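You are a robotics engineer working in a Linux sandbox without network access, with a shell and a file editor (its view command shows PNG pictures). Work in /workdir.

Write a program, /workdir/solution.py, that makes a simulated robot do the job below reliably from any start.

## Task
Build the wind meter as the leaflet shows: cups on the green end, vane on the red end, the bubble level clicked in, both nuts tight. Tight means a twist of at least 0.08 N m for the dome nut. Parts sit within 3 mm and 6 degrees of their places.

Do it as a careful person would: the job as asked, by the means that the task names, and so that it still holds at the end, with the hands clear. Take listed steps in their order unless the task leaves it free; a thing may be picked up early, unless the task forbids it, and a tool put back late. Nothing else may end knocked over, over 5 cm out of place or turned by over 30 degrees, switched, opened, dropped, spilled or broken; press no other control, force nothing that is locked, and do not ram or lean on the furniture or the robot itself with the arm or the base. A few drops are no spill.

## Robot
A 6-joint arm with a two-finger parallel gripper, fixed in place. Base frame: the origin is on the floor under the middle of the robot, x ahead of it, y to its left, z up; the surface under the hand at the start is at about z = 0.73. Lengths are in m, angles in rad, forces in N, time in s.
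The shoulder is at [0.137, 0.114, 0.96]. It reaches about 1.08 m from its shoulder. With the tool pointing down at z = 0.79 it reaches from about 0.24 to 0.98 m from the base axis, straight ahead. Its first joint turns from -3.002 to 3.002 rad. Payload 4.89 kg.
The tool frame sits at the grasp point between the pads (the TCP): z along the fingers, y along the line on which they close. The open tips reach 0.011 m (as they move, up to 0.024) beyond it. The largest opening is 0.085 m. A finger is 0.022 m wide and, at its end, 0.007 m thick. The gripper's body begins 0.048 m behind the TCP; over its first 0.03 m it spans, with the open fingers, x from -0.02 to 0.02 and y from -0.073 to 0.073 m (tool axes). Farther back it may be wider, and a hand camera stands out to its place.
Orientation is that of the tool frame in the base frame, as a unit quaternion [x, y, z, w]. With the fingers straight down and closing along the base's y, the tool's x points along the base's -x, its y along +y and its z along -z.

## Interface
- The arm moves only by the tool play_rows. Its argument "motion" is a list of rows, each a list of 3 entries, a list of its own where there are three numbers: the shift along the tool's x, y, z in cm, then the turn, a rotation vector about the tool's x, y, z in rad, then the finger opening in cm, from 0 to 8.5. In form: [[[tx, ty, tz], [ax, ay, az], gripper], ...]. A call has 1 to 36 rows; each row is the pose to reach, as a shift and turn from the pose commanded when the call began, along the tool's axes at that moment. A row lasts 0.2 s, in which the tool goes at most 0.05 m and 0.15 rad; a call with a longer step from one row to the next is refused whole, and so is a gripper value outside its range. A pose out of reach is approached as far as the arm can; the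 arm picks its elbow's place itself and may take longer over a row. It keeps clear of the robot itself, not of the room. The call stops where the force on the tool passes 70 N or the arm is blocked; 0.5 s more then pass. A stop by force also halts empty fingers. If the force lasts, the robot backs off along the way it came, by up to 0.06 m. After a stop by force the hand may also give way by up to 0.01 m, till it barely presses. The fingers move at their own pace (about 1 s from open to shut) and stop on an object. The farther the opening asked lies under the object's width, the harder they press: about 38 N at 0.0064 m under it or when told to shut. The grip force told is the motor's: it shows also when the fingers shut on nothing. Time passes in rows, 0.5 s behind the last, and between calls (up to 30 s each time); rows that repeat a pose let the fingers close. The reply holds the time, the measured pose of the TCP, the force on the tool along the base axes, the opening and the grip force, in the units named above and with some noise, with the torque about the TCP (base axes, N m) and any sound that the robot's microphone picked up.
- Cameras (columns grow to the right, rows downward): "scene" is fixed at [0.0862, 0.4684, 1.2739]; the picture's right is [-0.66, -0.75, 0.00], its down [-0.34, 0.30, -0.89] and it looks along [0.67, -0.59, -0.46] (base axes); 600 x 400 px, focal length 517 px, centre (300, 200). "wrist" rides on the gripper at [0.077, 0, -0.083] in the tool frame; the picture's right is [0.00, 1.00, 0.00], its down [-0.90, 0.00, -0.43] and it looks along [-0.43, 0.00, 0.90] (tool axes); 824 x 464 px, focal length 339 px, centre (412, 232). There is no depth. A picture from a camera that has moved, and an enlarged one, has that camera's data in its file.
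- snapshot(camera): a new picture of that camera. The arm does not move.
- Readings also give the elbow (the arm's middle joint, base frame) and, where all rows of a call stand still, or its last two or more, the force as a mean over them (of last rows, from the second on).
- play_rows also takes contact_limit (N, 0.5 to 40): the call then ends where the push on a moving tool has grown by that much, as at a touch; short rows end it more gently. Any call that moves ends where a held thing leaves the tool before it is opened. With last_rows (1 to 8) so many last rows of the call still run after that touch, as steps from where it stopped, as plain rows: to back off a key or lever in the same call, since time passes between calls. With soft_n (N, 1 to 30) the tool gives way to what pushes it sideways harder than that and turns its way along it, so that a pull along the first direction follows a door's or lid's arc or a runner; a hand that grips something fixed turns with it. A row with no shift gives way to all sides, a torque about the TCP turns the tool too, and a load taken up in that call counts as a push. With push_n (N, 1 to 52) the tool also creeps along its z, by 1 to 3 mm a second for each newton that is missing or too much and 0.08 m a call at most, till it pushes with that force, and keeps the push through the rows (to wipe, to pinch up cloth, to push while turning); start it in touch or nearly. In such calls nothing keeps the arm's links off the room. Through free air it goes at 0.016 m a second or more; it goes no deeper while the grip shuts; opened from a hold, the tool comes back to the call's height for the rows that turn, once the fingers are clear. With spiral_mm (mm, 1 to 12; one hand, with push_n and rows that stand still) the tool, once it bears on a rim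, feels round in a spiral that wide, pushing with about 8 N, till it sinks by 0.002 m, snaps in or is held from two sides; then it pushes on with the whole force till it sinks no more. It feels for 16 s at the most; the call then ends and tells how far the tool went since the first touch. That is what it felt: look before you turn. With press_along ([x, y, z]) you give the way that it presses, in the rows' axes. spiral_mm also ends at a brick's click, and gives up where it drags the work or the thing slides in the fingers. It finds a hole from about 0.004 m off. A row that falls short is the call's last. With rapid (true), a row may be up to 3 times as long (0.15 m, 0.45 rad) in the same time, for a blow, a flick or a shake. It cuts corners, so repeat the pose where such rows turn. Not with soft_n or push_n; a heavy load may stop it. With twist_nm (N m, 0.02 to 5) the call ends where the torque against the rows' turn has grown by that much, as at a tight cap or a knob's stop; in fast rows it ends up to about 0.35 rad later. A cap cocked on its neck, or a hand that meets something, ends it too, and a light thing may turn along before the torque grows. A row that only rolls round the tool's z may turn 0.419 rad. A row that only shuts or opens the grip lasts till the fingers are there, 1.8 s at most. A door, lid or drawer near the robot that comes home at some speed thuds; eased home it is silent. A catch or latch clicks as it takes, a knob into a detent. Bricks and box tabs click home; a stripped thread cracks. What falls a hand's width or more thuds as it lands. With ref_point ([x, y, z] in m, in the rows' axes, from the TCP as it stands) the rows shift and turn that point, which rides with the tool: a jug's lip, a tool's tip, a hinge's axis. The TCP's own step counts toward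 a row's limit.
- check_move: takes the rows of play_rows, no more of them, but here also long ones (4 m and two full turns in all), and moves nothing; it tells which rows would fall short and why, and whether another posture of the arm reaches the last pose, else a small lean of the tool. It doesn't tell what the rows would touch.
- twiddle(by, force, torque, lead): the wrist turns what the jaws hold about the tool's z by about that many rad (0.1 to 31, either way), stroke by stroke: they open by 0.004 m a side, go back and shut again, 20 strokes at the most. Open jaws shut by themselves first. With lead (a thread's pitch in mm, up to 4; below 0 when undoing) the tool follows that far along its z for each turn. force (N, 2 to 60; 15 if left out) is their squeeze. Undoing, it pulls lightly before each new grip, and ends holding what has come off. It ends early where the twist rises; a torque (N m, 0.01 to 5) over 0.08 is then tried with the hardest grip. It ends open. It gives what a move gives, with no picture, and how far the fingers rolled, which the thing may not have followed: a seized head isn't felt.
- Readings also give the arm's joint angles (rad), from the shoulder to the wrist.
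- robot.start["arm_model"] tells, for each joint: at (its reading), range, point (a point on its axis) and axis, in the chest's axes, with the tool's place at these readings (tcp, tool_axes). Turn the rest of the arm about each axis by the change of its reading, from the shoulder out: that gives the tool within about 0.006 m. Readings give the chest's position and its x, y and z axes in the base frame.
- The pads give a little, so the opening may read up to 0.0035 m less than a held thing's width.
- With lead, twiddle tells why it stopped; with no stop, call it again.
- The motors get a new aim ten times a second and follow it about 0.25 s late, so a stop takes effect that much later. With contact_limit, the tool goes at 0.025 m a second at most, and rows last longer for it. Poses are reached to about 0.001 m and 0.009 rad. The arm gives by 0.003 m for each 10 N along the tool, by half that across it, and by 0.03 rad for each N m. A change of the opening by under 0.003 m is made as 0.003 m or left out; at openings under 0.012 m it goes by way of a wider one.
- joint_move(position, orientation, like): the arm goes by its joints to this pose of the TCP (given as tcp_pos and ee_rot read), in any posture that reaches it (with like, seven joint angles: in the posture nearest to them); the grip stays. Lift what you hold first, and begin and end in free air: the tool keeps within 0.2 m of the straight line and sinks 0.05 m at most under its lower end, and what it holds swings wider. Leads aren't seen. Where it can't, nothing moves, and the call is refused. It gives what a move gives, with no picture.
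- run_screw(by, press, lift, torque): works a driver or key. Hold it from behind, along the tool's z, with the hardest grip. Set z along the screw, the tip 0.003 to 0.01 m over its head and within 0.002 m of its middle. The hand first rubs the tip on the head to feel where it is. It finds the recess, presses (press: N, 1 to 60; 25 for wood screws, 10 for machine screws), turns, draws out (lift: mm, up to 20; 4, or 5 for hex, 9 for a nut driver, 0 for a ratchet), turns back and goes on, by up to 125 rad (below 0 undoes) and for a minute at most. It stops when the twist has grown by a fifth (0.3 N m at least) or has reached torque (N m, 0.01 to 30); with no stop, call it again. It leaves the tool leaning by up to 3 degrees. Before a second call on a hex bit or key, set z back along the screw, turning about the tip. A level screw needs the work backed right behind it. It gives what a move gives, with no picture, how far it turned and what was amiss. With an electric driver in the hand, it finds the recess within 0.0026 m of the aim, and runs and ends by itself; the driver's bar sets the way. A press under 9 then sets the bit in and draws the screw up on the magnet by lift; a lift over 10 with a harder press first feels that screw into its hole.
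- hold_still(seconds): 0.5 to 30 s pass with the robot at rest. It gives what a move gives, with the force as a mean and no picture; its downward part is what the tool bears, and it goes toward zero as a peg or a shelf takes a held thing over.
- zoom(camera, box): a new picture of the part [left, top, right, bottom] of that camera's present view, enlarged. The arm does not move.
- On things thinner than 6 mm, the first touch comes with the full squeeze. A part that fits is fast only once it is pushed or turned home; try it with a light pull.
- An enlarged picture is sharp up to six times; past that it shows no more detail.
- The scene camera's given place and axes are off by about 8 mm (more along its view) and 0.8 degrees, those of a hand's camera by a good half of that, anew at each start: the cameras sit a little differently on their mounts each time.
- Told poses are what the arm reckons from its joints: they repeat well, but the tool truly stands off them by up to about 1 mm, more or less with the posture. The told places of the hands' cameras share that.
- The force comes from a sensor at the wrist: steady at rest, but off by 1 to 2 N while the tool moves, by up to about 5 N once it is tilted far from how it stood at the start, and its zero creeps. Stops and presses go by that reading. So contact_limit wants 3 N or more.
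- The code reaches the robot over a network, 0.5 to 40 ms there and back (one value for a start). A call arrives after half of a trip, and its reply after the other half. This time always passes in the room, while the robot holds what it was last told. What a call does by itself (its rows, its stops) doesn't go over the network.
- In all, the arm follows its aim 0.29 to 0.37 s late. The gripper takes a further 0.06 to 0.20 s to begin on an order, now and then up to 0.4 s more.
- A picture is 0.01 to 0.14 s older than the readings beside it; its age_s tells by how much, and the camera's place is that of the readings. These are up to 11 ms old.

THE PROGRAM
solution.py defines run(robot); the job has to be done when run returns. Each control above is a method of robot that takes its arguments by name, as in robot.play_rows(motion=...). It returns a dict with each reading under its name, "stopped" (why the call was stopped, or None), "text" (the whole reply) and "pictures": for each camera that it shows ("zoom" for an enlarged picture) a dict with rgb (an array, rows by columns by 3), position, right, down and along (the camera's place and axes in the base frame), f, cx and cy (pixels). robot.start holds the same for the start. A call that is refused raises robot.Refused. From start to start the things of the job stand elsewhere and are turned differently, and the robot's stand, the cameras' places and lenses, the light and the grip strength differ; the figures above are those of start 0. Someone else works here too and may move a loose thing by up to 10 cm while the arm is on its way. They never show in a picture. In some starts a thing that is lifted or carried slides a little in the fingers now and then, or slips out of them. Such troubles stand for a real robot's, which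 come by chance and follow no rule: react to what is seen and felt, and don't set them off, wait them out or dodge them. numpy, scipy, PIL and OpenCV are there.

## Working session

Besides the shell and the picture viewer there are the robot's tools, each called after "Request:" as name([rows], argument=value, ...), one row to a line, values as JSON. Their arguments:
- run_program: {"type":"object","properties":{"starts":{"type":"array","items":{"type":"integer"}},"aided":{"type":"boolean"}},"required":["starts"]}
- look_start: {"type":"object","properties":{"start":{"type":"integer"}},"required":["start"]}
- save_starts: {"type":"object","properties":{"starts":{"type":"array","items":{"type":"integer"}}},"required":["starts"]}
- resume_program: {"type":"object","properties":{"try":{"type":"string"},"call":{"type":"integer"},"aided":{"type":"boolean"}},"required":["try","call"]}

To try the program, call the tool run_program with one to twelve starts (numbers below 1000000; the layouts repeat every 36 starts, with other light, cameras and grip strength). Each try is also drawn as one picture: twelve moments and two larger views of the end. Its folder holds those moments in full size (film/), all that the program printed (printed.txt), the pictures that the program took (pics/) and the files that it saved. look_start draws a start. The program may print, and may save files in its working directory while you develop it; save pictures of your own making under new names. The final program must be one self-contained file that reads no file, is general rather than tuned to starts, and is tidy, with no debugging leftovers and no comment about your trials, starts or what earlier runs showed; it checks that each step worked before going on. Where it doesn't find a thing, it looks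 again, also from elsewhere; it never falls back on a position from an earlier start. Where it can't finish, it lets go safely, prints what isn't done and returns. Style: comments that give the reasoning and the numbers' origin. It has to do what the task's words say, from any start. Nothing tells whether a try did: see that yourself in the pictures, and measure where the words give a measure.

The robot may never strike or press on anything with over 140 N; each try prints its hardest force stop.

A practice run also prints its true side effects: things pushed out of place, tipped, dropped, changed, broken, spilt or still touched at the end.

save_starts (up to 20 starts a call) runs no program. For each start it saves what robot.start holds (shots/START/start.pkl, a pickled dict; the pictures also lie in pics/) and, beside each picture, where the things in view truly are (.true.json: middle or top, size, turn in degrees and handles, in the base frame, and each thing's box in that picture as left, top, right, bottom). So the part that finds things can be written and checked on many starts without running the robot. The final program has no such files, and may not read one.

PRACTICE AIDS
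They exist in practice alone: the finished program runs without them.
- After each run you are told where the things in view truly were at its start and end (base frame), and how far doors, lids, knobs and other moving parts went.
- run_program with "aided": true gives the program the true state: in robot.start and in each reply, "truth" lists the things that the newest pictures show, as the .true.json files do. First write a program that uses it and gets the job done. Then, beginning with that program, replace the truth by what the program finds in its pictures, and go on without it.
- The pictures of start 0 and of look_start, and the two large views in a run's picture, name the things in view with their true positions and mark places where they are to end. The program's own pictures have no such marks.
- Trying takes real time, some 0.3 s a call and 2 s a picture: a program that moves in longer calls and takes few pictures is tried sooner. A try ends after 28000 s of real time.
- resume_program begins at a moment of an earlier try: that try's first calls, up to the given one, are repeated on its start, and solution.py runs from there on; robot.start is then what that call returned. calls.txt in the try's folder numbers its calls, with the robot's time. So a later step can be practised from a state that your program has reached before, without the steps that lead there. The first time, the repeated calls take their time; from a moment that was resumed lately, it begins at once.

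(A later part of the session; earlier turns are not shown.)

View /workdir/runs/031_start14/film.png

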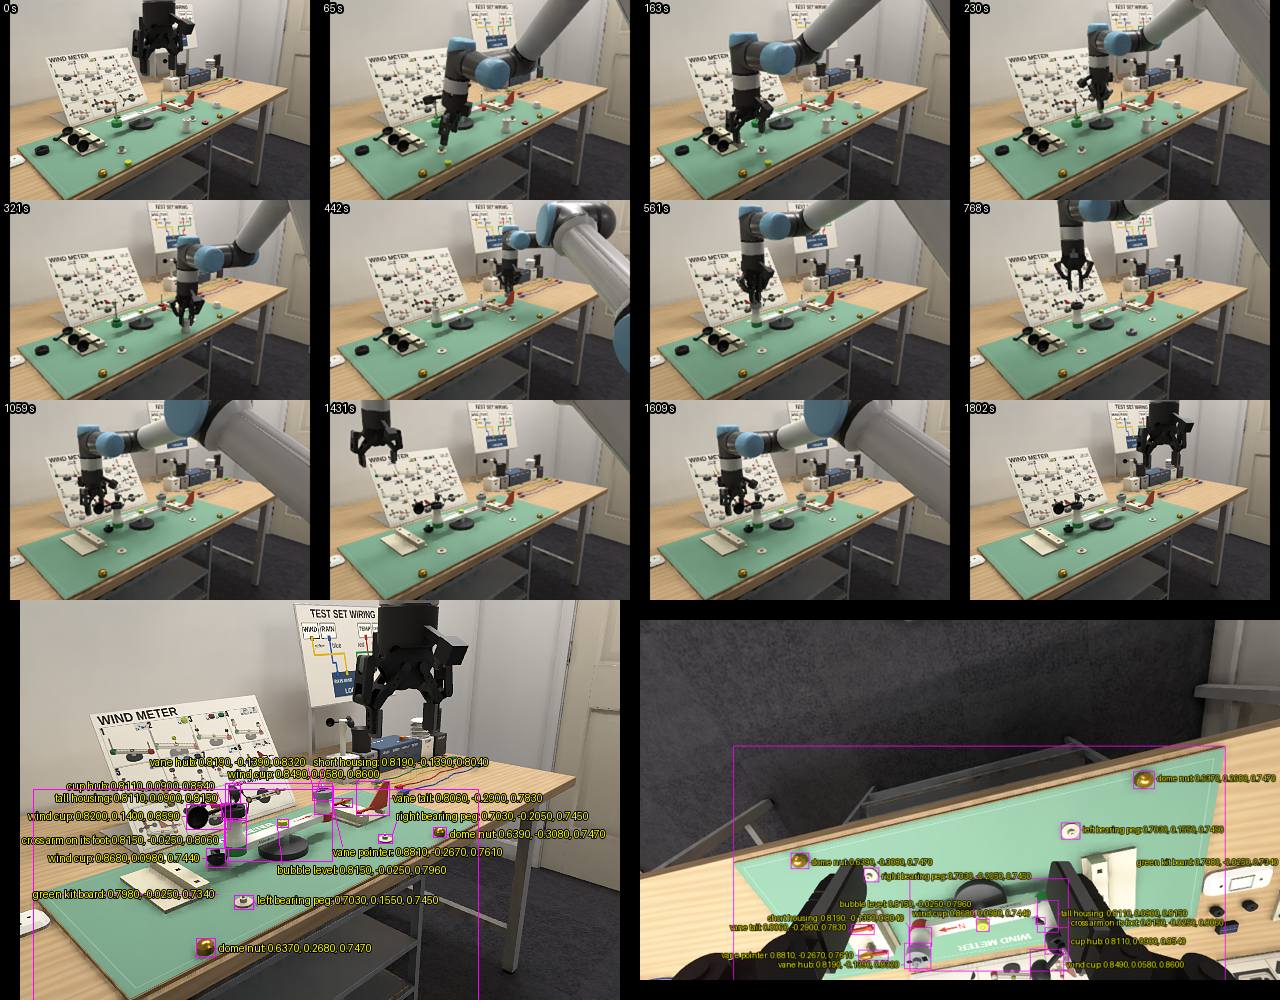

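```bash
cd /workdir/dev && wc -l p*.py && cat p8_job.py
```

```text
   234 p1_geo.py
   121 p2_kit.py
   199 p3_see.py
   225 p4_arm.py
   319 p5_find.py
   284 p6_bench.py
   445 p7_hand.py
   747 p8_job.py
    16 p9_run.py
  2590 total


# ----------------------------------------------------------------------------------------
# The job
# ----------------------------------------------------------------------------------------

TIGHT = 0.14    # N m; the 0.08 asked for, and room for the wrist's sensor to read high
LEVEL_HEIGHT = 51.7 * MM


class End:
    """One end of the cross arm: its shaft, and the heights in mm at which its parts come to sit."""

    def __init__(self, offset, top, heights, sockets):
        self.offset, self.top = offset, top * MM
        self.heights = {shape: height * MM for shape, height in heights.items()}
        self.sockets = sockets      # what goes into the hub, by the socket's angle
        self.filled = {}
        self.tip = None             # where the shaft's tip is
        self.measured = False       # whether its height has been seen too
        self.parts = []

    def part(self, *shapes):
        return next((part for part in self.parts if part.shape in shapes), None)

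    @property
    def rotor(self):
        """The hub and what stands in its sockets."""
        return [part for part in self.parts if part.shape in HUBS + PEGGED]

    def seat(self, shape):
        return shift(self.tip + (self.heights[shape] - self.top) * Z)

    def free_sockets(self, shape):
        return [angle for angle, kind in self.sockets.items() if kind is shape and angle not in self.filled]


def socket_at(angle):
    """A part's place in a hub's frame."""
    return turn(angle * Z) @ shift([SOCKET_RADIUS, 0, HUB_FACE + STEM_HALF])


def about(point, angle):
    return shift(point) @ turn(angle * Z) @ shift(-point)


class Job(Hands):
    def __init__(self, robot):
        super().__init__(robot)
        self.green = End(GREEN, 135.6, {SPEED_SENSOR: 51.5, TALL_HOUSING: 51.8, BEARING: 98.4, CUP_HUB: 104.5,
                                        VANE_HUB: 104.5, NUT: 126.6}, {angle * DEG: CUP for angle in (0, 120, 240)})
        self.red = End(RED, 113.6, {DIRECTION_SENSOR: 51.5, SHORT_HOUSING: 51.8, BEARING: 76.4, VANE_HUB: 82.5,
                                    CUP_HUB: 82.5, NUT: 104.6}, {np.pi: TAIL, 0.0: POINTER})
        self.ends = self.green, self.red
        self.fitted = []

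    # Keeping track

    @property
    def cross_arm(self):
        return self.all(CROSS_ARM)[0]

    @property
    def north(self):
        """The way that the arrow on the cross arm points."""
        return heading(self.red.tip - self.green.tip)

    @property
    def loose(self):
        return [thing for thing in self.things if thing.shape in PARTS and thing not in self.fitted]

    @property
    def wanted(self):
        """The parts that should be lying about."""
        shapes = list(PARTS)
        for thing in self.fitted + [self.held] * bool(self.held):
            shapes.remove(thing.shape)
        return shapes

    def level_seat(self):
        return shift(np.mean([end.tip + (LEVEL_HEIGHT - end.top) * Z for end in self.ends], 0))

    def loose_parts(self, shape):
        """Those of a shape: first any that the cups will overhang, then lying ones, which like a free hub."""
        found = [thing for thing in self.loose if thing.shape is shape]
        sure = [thing for thing in found if thing.score > SURE]
        if not sure and (not found or shape in self.astray):
            sure = self.hunt(shape)
        found = sure or found
        if not found:
            raise Trouble(f"the {shape.name} is not in sight")
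        return sorted(found, key=lambda part: (min(length((part.place[:3, 3] - self.green.tip)[:2]), 0.16),
                                               part.place[2, 2] > 0.9, -self.space(part).tree.query(part.middle)[0]))

    def take_stock(self, views):
        plan = self.plan_of(views)
        self.things = take_stock(plan, FIXTURES, [])
        if not self.all(CROSS_ARM):
            raise Trouble("the cross arm is not in sight")
        self.things += take_stock(plan, PARTS, self.things)
        self.things += [Thing(BEARING_STAND, raised(t.place, -ORIGIN_HEIGHT[BEARING])) for t in self.all(BEARING)]
        for end in self.ends:
            end.tip = apply(self.cross_arm.place @ end.offset, end.top * Z)
        print("   stock", len(self.things), [(t.shape.name[:9], round(t.score, 2)) for t in self.things if t.score < 0.45])    #DEV

    def find_everything(self):
        views = self.first_views = self.first_survey()
        self.take_stock(views)
        if not any(self.calibrate_on(bearing, views)
                   for bearing in sorted(self.all(BEARING), key=lambda thing: length(thing.middle - self.arm.base))):
            raise Trouble("the camera could not be squared up")
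        self.take_stock(views)
        if len(self.loose) < len(PARTS):
            self.survey_again(20 * DEG)

    def survey_again(self, slant=0.0):
        """Find all things anew that are not fitted. Gives the views."""
        views = self.overview(slant)
        for found in take_stock(self.plan_of(views), FIXTURES, []):
            for known in self.all(found.shape) or [found]:
                if found.shape is CROSS_ARM:
                    # Once the housings are on, its two ends look alike.
                    place = found.place @ turn((found.place[:3, 0] @ known.place[:3, 0] < 0) * np.pi * Z)
                    if length(apply(place, CROSS_ARM.skin) - known.points).max() > 4 * MM:
                        self.move_assembly(place @ inverse(known.place))
                    for end in self.ends:
                        miss = (apply(place, end.offset[:3, 3]) - end.tip) * (1, 1, 0)
                        if length(miss) > 5 * MM:
                            self.note_tip(end, end.tip + miss)
                else:
                    self.things = [thing for thing in self.things if thing is not known] + [found]
        kept = [thing for thing in self.things if thing not in self.loose]
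        plan = self.plan_of(views, [self.cross_arm] + self.fitted)
        self.things = kept + take_stock(plan, self.wanted, [t for t in kept if t.shape is not BEARING_STAND], self.refuted)
        print("   again", len(self.loose), "of", len(self.wanted), [(t.shape.name[:9], round(t.score, 2)) for t in self.loose if t.score < 0.45])    #DEV
        return views

    def move_assembly(self, change):
        for thing in [self.cross_arm] + self.fitted:
            thing.place = change @ thing.place
        for end in self.ends:
            end.tip = apply(change, end.tip)

    def note_tip(self, end, tip):
        for part in end.parts:
            part.place = shift(tip - end.tip) @ part.place
        end.tip = tip
        middle = (self.green.tip + self.red.tip) / 2
        self.cross_arm.place = shift([*middle[:2], MAT_TOP]) @ turn(self.north * Z)

    def note_turn(self, end, angle):
        for part in end.rotor:
            part.place = about(end.tip, angle) @ part.place

    def note_fitted(self, part, seat, end):
        part.place = seat
        self.fitted.append(part)
        end.parts.append(part)

    def note_loose(self, part, end):
        self.fitted.remove(part)
        self.astray.append(part.shape)
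        end.parts.remove(part)
        end.filled = {angle: other for angle, other in end.filled.items() if other is not part}

    def find_tip(self, end, near):
        """Look at a shaft's tip, and a bearing that sits on it: twice, unless its height is known."""
        place, views = shift(end.tip), []
        shape = assembled("tip", [(SHAFT_TIP, SAME)] + [(BEARING, inverse(place) @ part.place) for part in end.parts
                                                         if part.shape is BEARING and part.middle[2] > end.tip[2] - 12 * MM])
        points = apply(place, shape.skin[shape.skin[:, 2] > -9 * MM])
        for slant in (0,) if end.measured else (30 * DEG, 0):
            views.append(self.look_at([self.cross_arm] + end.parts, points, near, slant, views, distance=0.14))
            views[-1].covers = end.rotor[:1]
            place = locate(views[-1:], shape, place, 9 * MM)[0]
            place = locate(views[-1:], shape, place, 2 * MM)[0]
        place, met = fit(views, shape, place, slack([3, 3, 0.1 if end.measured else 2], 0.01))
        print("   tip", round(met, 2), show(place)[:3], "moved", (place[:3, 3] - end.tip) / MM); tile("tip", views, shape, place)    #DEV
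        if met < 0.5:
            raise Trouble("the tip of a shaft is not where it was")
        end.measured = True
        self.note_tip(end, place[:3, 3])

    def find_rotor(self, end, near):
        """Look from two sides at a hub, which may have turned on its shaft. Gives the views."""
        hub, views = end.rotor[0], []
        top = end.part(NUT) or Thing(SHAFT_TIP, shift(end.tip))
        whole = assembled("rotor", [(part.shape, inverse(hub.place) @ part.place) for part in end.rotor + [top]])
        place, points = hub.place, hub.middle + 1.4 * (hub.points - hub.middle)
        for slant in (0, 35 * DEG):
            views.append(self.look_at([self.cross_arm] + end.parts, points, near, slant, views))
            if len(views) == 1:
                place = locate(views, whole, place, 6 * MM, 60 * DEG if hub.shape is CUP_HUB else np.pi)[0]
        place, met = locate(views, whole, place, 2 * MM, 4 * DEG)
        if len(end.filled) < len(end.sockets):
            # Parts droop in their sockets, so the hub alone gives the last tenths.
            for view in views:
                view.covers = [Thing(part.shape, place @ inverse(hub.place) @ part.place) for part in end.rotor[1:]]
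            place, met = fit(views, hub.shape, place, slack([2, 2, 0.5], [0.05, 0.05, 3]))
        print("   rotor", round(met, 2), show(place), "moved", show(inverse(hub.place) @ place)); tile("rotor", views, hub.shape if len(end.filled) < len(end.sockets) else whole, place)    #DEV
        if met < 0.3:
            raise Trouble(f"the {hub.shape.name} is not where it was")
        self.note_turn(end, heading(place[:3, 0]) - heading(hub.place[:3, 0]))
        self.note_tip(end, end.tip + (place[:3, 3] - hub.place[:3, 3]) * (1, 1, 0))
        return views

    def find_dropped(self, part):
        """Whether a part that slipped out just over its shaft, socket or seat has dropped in there."""
        shape = part.shape
        seats = [(self.level_seat(), 3 * MM, None, None)] * (shape is LEVEL)
        for end in self.ends:
            seats += [(end.rotor[0].place @ socket_at(angle), 5 * MM, end, angle) for angle in end.free_sockets(shape)]
            if shape in end.heights:
                lowest = shift(end.tip - 5 * MM * Z) if shape in (BEARING, NUT) else end.seat(shape)
                seats.append((lowest, end.tip[2] + 6 * MM - lowest[2, 3], end, None))
        seat, travel, end, socket = min(seats, key=lambda entry: length((entry[0] - part.place)[:2, 3]))
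        if length((seat - part.place)[:2, 3]) > 10 * MM:
            return False
        middle = shift(seat[:3, 3] + travel / 2 * Z) @ turn(heading(part.place[:3, 0]) * Z)
        places = spread(middle, (shift, Z, travel / 2 + MM, MM), (shift, X, 3 * MM, MM), (shift, Y, 3 * MM, MM))
        points, views = np.r_[apply(places[0], shape.skin), apply(places[-1], shape.skin)], []
        near = shift(part.middle + 50 * MM * Z) @ pointing_down(self.arm.bearing(part.middle))
        for slant in (35 * DEG, 10 * DEG):
            views.append(self.look_at([self.cross_arm] + self.fitted, points, near, slant, views))
        place, met = search(views, shape, places[rate_places(views, shape, places, MM).argmax()],
                            slack(1, [3, 3, 12 if shape in HUBS + PEGGED else 0.01]))
        print("   dropped", shape.name, round(met, 2), show(inverse(seat) @ place)); tile("dropped %.2f" % met, views, shape, place)    #DEV
        if met < 0.42:
            return False
        part.place = shift(place[:3, 3]) @ turn(heading(place[:3, 0]) * Z)
        self.things.append(part)
        if end:
            self.note_fitted(part, part.place, end)
        if socket is not None:
            end.filled[socket] = part
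        return True

    def over(self, end):
        return shift(end.tip + 60 * MM * Z) @ pointing_down(self.arm.bearing(end.tip))

    # Moves that several steps share

    def plan_pick(self, shape, grips, seats, travel, spared=()):
        """A part that can be taken to one of the seats, its grip and the seat's number."""
        for _ in range(5):
            parts = self.loose_parts(shape)
            for part in parts:
                self.inspect(part)
                choice = (shape in PEGGED or part.place[2, 2] > 0.99) and self.choose_grip(part, grips, seats, travel, spared)
                if choice:
                    return part, *choice
            overhanging = [end for end in self.ends for other in end.rotor[1:]
                           if length((other.points - parts[0].middle)[:, :2]).min() < 0.09]
            if overhanging and self.holders(parts[0]):
                self.turn_rotor(overhanging[0], 45 * DEG)
                raise Trouble(f"the {overhanging[0].rotor[0].shape.name} had to be turned out of the way")
            if not any(self.lay_nearer(part) for part in parts):
                self.drag_clear(parts[0])
                self.survey_again()
        raise Trouble(f"there is no room to take the {shape.name}")

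    def carry(self, shape, grips, ends, seat, travel, yaws=YAWS):
        """Take a round part, unless it is in the hand already, and hold it just over its way in.

        seat is a function, as the cross arm is looked at on the way. Gives the place aimed at.
        """
        if self.held and self.held.shape is not shape:
            self.put_aside()
        if not self.held:
            self.take(*self.plan_pick(shape, grips, [(seat() @ turn(yaw * Z), 0) for yaw in yaws], travel)[:2])
        turned = turn(yaws[self.choose_seat([seat() @ turn(yaw * Z) for yaw in yaws], travel)] * Z)
        for end in ends:
            self.find_tip(end, self.hand_for(raised(seat() @ turned, travel + 20 * MM)))
        place = seat() @ turned
        self.go(self.hand_for(raised(place, travel + 15 * MM)))
        self.check_held()
        self.arm.settle(self.hand_for(raised(place, travel + 3 * MM)))
        return place

    def slide_down(self, shape, grips, end, seat, yaws=YAWS):
        """Carry a part to a shaft that it slides on freely, and lower it to its seat. Gives that."""
        travel = max(end.tip[2] - seat()[2, 3], 0)
        place = self.carry(shape, grips, [end], seat, travel, yaws)
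        # The rows are short where the bore meets the tip and, 10 mm on, the step at the thread's end.
        bore = travel - 20 * MM * (shape in (TALL_HOUSING, SHORT_HOUSING))
        stages = (bore + 3 * MM, 3 * MM), (max(bore - 16 * MM, 5 * MM), 1.5 * MM), (5 * MM, 3 * MM), (-5 * MM, 1 * MM)
< truncated lines 298-484 >
...f.lift_from_bearing(end)
        elif end.part(BEARING):
            self.find_tip(end, self.over(end))
        else:
            place = self.carry(BEARING, round_grips(BEARING, LEANS[:3]), [end], lambda: raised(end.seat(BEARING), travel - MM), MM)
            arm.feel(-7 * MM * Z)
            self.push(self.hand_for(place)[2, 3], 11, end)
            self.note_fitted(self.let_go(18 * MM), place, end)
        bearing = end.part(BEARING)
        for tries in range(5):
            height = self.bearing_height(end)
            if height < 1.5 * MM:
                bearing.place = end.seat(BEARING)
                return
            if height < 4.5 * MM and tries % 2:
                self.put_aside()
                self.centre_housing(end)
            self.slide_down(drift, BOSS_GRIPS, end, lambda: raised(end.seat(BEARING), height + 6 * MM))
            self.drive(end)
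            self.lift_from_bearing(end)
        raise Trouble("the ball bearing is not home")

    def drive(self, end):
        """Push a bearing down with the hub that rests on it.

        Until the shaft has entered the hub, only friction of about 0.3 passes the inward force
        on, and a tight bearing needs up to 0.5. So the hub first leans: by the 6 degrees of the
        bearing's play, more if that gains little. The strokes are too short to tip the cross arm far.
        """
        arm, lean, leaning, before = self.arm, 6 * DEG, 0.0, np.inf
        axis = unit(np.cross(self.cross_arm.middle - end.tip, Z))
        for _ in range(8):
            face = apply(arm.place, self.held.place[:3, 3])
            threaded = face[2] < end.tip[2] - 3 * MM
            if face[2] > before - 2 * MM:
                lean = min(lean + 3 * DEG, 12 * DEG)
            for angle in lean * np.array([0] if threaded else [1, 0.7, 0.4, 0]):
                hand = shift(face) @ turn((angle - leaning) * axis) @ shift(-face) @ arm.aim
                if arm.solve(hand) is not None:
                    break
            arm.move(hand)
            print("   stroke", threaded, np.degrees(angle), (face - end.tip) / MM)    #DEV
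            leaning, before = angle, face[2]
            stroke = face[2] - 6 * MM - end.seat(BEARING)[2, 3] if threaded else 2 * MM
            self.push(arm.place[2, 3] - stroke, 48, end)
            if threaded:
                return
        self.ease(shift(face) @ turn(-leaning * axis) @ shift(-face) @ arm.aim)

    def lift_from_bearing(self, end):
        end.part(BEARING).place = place = shift(apply(self.arm.place @ self.held.place, -6 * MM * Z))
        end.tip = np.r_[place[:2, 3], end.tip[2]]
        self.draw_off(end)
        self.find_tip(end, self.arm.aim)

    def draw_off(self, end):
        """Lift the held part off its shaft.

        A push leaves it strained between the pads, so it would bind, and 3 N would lift the
        cross arm with it. Letting go for a moment sets it square.
        """
        arm, low, width = self.arm, raised(self.arm.aim, 0.5 * MM), self.arm.opening + SQUEEZE
        height = max(end.tip[2] - (arm.place @ self.held.place)[2, 3], 0) + 12 * MM
        count = int(height / (6 * MM)) + 1
        for aside in [np.zeros(3)] + ASIDE[:4]:
            arm.move(low, step=2 * MM)
            arm.loaded = False
            arm.move(shift(aside) @ low, opening=width + 5 * MM, rest=4)
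            arm.grip(width - SQUEEZE)
            arm.loaded = True
            for _ in range(count):
                self.rise(height / count, rest=2)
                print("      drawn", arm.force - arm.zero, arm.width)    #DEV
                if arm.force[2] < arm.zero[2] - 2.5:
                    break
            else:
                return
        arm.move(raised(low, height), step=2 * MM)

    def bearing_height(self, end):
        """How far a bearing stands over its seat. Under load the arm's own height tells that too loosely."""
        bearing, seat, travel = end.part(BEARING), end.seat(BEARING), end.top - end.heights[BEARING]
        points = np.r_[apply(seat, BEARING.skin), apply(raised(seat, travel), BEARING.skin)]
        view = self.look_at([self.cross_arm] + end.parts, points, self.arm.aim, 35 * DEG)
        places = spread(raised(seat, travel / 2), (shift, Z, travel / 2 + 1 * MM, 0.5 * MM))
        place = places[rate_places([view], BEARING, places, 0.8 * MM).argmax()]
        if place[2, 3] < seat[2, 3] + travel / 2:
            place[:2, 3] = fit([view], SHAFT_TIP, shift(end.tip), slack([1, 1, 0.05], 0.01))[0][:2, 3]
        bearing.place, met = fit([view], BEARING, place, slack([0.2, 0.2, 2], 0.01))
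        print("   bearing", round(met, 2), show(inverse(seat) @ bearing.place)); tile("bearing", [view], BEARING, bearing.place)    #DEV
        if met < 0.4:
            self.note_loose(bearing, end)
            raise Trouble("the ball bearing did not stay on its shaft")
        return bearing.place[2, 3] - seat[2, 3]

    def centre_housing(self, end):
        """A housing has more play on its shaft than the bearing has in its recess, whose rim may so be in the way."""
        arm, housing = self.arm, end.part(TALL_HOUSING, SHORT_HOUSING)
        space, (width, tips) = self.space(*end.parts), np.array(HOLDS[housing.shape]) * MM
        hands = [housing.place @ pads_on(tips, yaw, lean, width) for yaw in YAWS for lean in LEANS[:3]]
        hand = max(hands, key=lambda hand: self.merit(space, hand, width, 50 * MM, MAT_TOP) + 9 * abs(hand[2, 2]))
        self.go(raised(hand, 65 * MM), width + PLAY)
        if not arm.feel(-65 * MM * Z, step=4 * MM):
            arm.grip(width - SQUEEZE)
            if self.rub(self.north, -2 * MM):
                arm.move(hand, step=1 * MM)
            arm.grip(width + PLAY)
        self.rise(hand[2, 3] + 65 * MM - arm.aim[2, 3])
        self.find_tip(end, arm.aim)

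    def plug_in(self, shape, end, count=1):
        """Stand a cup, the tail or the pointer in a socket, unless so many are there already."""
        if sum(part.shape is shape for part in end.parts) < count:
            self.stand_in_socket(shape, end)
        else:
            self.find_rotor(end, self.over(end))
        self.check_plugged(end, *list(end.filled.items())[-1])

    def stand_in_socket(self, shape, end):
        arm, hub = self.arm, end.rotor[0]
        free = end.free_sockets(shape)
        if not self.held:
            turns = np.arange(-180, 180, 15) * DEG
            options = list(itertools.product(free, turns))
            seats = [(hub.place @ socket_at(angle + turned), (3 + abs(turned)) * bool(turned)) for angle, turned in options]
            # The hub may be turned first, so its other parts count as they stand to the socket.
            others = np.concatenate([apply(inverse(socket_at(free[0])) @ socket_at(angle), kind.skin)
                                     for angle, kind in end.sockets.items() if angle != free[0]])
            grips = [grip for grip in stem_grips(shape) if hand_gap(grip.hand, grip.width + PLAY, others) > 3 * MM]
            part, grip, number = self.plan_pick(shape, grips, seats, 2 * PEG_DEPTH, end.rotor[1:])
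            if options[number][1]:
                self.turn_rotor(end, options[number][1])
                self.inspect(part)
            self.take(part, grip)
        angle = free[self.choose_seat([hub.place @ socket_at(angle) for angle in free], 2 * PEG_DEPTH)]
        self.find_rotor(end, self.hand_for(raised(hub.place @ socket_at(angle), 40 * MM)))
        seat = hub.place @ socket_at(angle)
        self.go(self.hand_for(raised(seat, 32 * MM)))
        self.check_held()
        arm.settle(self.hand_for(raised(seat, PEG_DEPTH + 5 * MM)))
        # Once the peg's 1.2 mm chamfer is in, the hub turns with it until the two squares agree.
        self.lower(seat, ((-4 * MM, 1 * MM),), 4.5 * MM, PEG_DEPTH - 0.5 * MM, heading(seat[:3, 1]))
        end.filled[angle] = self.let_go(30 * MM)
        self.note_fitted(end.filled[angle], seat, end)

    def check_plugged(self, end, angle, part):
        """A part's play lets it droop by some 5 degrees, which lifts its head by 1 mm, until the nut is on."""
        hub = end.rotor[0]
        for _ in range(2):
            try:
                self.inspect(part, [2, 4, 6])
            except Trouble:
                self.note_loose(part, end)
                raise
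            seen, part.place = part.place, hub.place @ socket_at(angle)
            self.note_turn(end, wrap(heading(seen[:3, 0]) - heading(part.place[:3, 0])))
            off = inverse(part.place) @ seen
            print("   sits", show(off))    #DEV
            if length(off[:2, 3]) < 3.5 * MM and off[2, 3] < 2.5 * MM and off[2, 2] > np.cos(11 * DEG):
                return
            self.press_with_tips(self.tips_over(part.place @ shift([4 * MM, 0, STEM_HALF]), 22 * MM), 10, end)
        raise Trouble(f"the {part.shape.name} does not sit in its socket")

    def align(self, end):
        """Turn a rotor as the leaflet draws it: a cup toward the middle, the pointer along the arrow."""
        hub = end.rotor[0]
        for _ in range(3):
            self.find_rotor(end, self.over(end))
            angle = wrap(self.north - heading(hub.place[:3, 0]), 2 * np.pi / (3 if hub.shape is CUP_HUB else 1))
            print("   off north %.1f" % np.degrees(angle))    #DEV
            if abs(angle) < 3 * DEG:
                return
            self.turn_rotor(end, angle)

    def screw_nut_on(self, end):
        """The thread takes six turns, after which the twist rises."""
        arm, width, travel = self.arm, HOLDS[NUT][0] * MM, end.top - end.heights[NUT]
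        if not end.part(NUT):
            seat = self.carry(NUT, round_grips(NUT, LEANS[:1]), [end], lambda: end.seat(NUT), travel)
            arm.feel(-9 * MM * Z)
            print("   nut touch", show(inverse(seat) @ arm.place @ self.held.place))    #DEV
            arm.move(raised(arm.aim, -1.5 * MM))
            self.things.append(self.held)
            self.note_fitted(self.held, raised(seat, 6 * MM), end)
            self.held, arm.loaded = None, False
        else:
            hand = shift(end.part(NUT).place[:3, 3]) @ pads_on(3 * MM, arm.bearing(end.tip), 0, width)
            self.go(raised(hand, 25 * MM), width + PLAY)
            if arm.feel(-25 * MM * Z, step=3 * MM):
                self.rise(25 * MM)
                raise Trouble("the fingers met something at a dome nut")
        nut, turned, stopped = end.part(NUT), 0.0, None
        for _ in range(6):
            rolled, stopped = arm.twiddle(min(31, 52 - turned), TIGHT)
            turned += rolled
            if stopped or turned > 48:
                break
        arm.grip(max(arm.width, width + PLAY))
        self.rise(30 * MM)
        nut.place = end.seat(NUT)
        views = self.find_rotor(end, self.over(end))
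        places = spread(raised(end.seat(NUT), 3 * MM), (shift, Z, 5 * MM, 0.3 * MM))
        nut.place, met = fit(views, NUT, places[rate_places(views, NUT, places, 0.3 * MM).argmax()], slack([1, 1, 1], 0.01))
        print("   nut", round(met, 2), round(turned, 1), stopped, show(inverse(end.seat(NUT)) @ nut.place)); tile("nut", views, NUT, nut.place)    #DEV
        if met < 0.3:
            self.note_loose(nut, end)
            raise Trouble("a dome nut did not stay on its shaft")
        if "twist" not in (stopped or "") or nut.place[2, 3] - end.seat(NUT)[2, 3] > 2 * MM:
            raise Trouble("a dome nut is not tight")

    def steps(self):
        """The leaflet's steps, in its order."""
        green, red = self.ends
        return [("find the parts", self.find_everything),
                ("bring the cross arm within reach", self.bring_near),
                ("click the bubble level in", self.click_level_in),
                ("put the speed sensor on", self.slide_on, SPEED_SENSOR, green),
                ("put the direction sensor on", self.slide_on, DIRECTION_SENSOR, red),
                ("put the tall housing on", self.slide_on, TALL_HOUSING, green),
                ("put the short housing on", self.slide_on, SHORT_HOUSING, red),
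                ("press the green end's bearing on", self.press_bearing_on, green, VANE_HUB),
                ("press the red end's bearing on", self.press_bearing_on, red, CUP_HUB),
                ("put the cup hub on", self.slide_on, CUP_HUB, green),
                ("put the vane hub on", self.slide_on, VANE_HUB, red),
                ("plug the first cup in", self.plug_in, CUP, green, 1),
                ("plug the second cup in", self.plug_in, CUP, green, 2),
                ("plug the third cup in", self.plug_in, CUP, green, 3),
                ("plug the tail in", self.plug_in, TAIL, red),
                ("plug the pointer in", self.plug_in, POINTER, red),
                ("turn the cups as drawn", self.align, green),
                ("turn the vane as drawn", self.align, red),
                ("screw the green end's nut tight", self.screw_nut_on, green),
                ("screw the red end's nut tight", self.screw_nut_on, red)]

    def attempt(self, step, *arguments):
        """Do a step, and again after a trouble. The bench is looked over from a new side each time."""
        last = None
        for slant in np.array([0, 0, 20, -12, 10, 0, 20, -12]) * DEG:
            try:
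                if last:
                    self.recover(last, slant)
                return step(*arguments)
            except (Trouble, self.arm.robot.Refused) as trouble:
                print(f"Trouble: {trouble}")
                last = trouble
        raise Trouble(last)

    def recover(self, trouble, slant):
        """Make sure of what is in doubt. A part that is still held gets one more try, and is then taken afresh."""
        arm, part = self.arm, self.held
        if part:
            # One that is on a shaft or in a socket is best left there.
            origin = apply(arm.place, part.place[:3, 3])
            sunk = max(end.tip[2] - origin[2] if length((end.tip - origin)[:2]) < 17 * MM else 0 for end in self.ends)
            if sunk > 0 or not arm.holding:
                self.astray.append(part.shape)
                self.things.remove(self.let_go(sunk + 15 * MM))
                if self.find_dropped(part):
                    return
        if self.all(CROSS_ARM) and not (self.held and isinstance(trouble, Misfit)):
            self.survey_again(slant)
        if not self.fit_to_use:
            self.put_aside()
        self.fit_to_use = False

    def put_aside(self):
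        if self.held and self.arm.holding:
            places = self.spare_places(self.held)
            self.set_down(places[self.choose_seat([place for place, _ in places], 10 * MM, [cost for _, cost in places])][0])

    def withdraw(self):
        """Lay down what the hand still holds, and stand clear of the work."""
        self.put_aside()
        spot = self.arm.base + 0.45 * level_way(heading(self.arm.place[:3, 3] - self.arm.base)) + 0.07 * Z
        self.go(shift(spot) @ pointing_down(self.arm.bearing(spot)))
```

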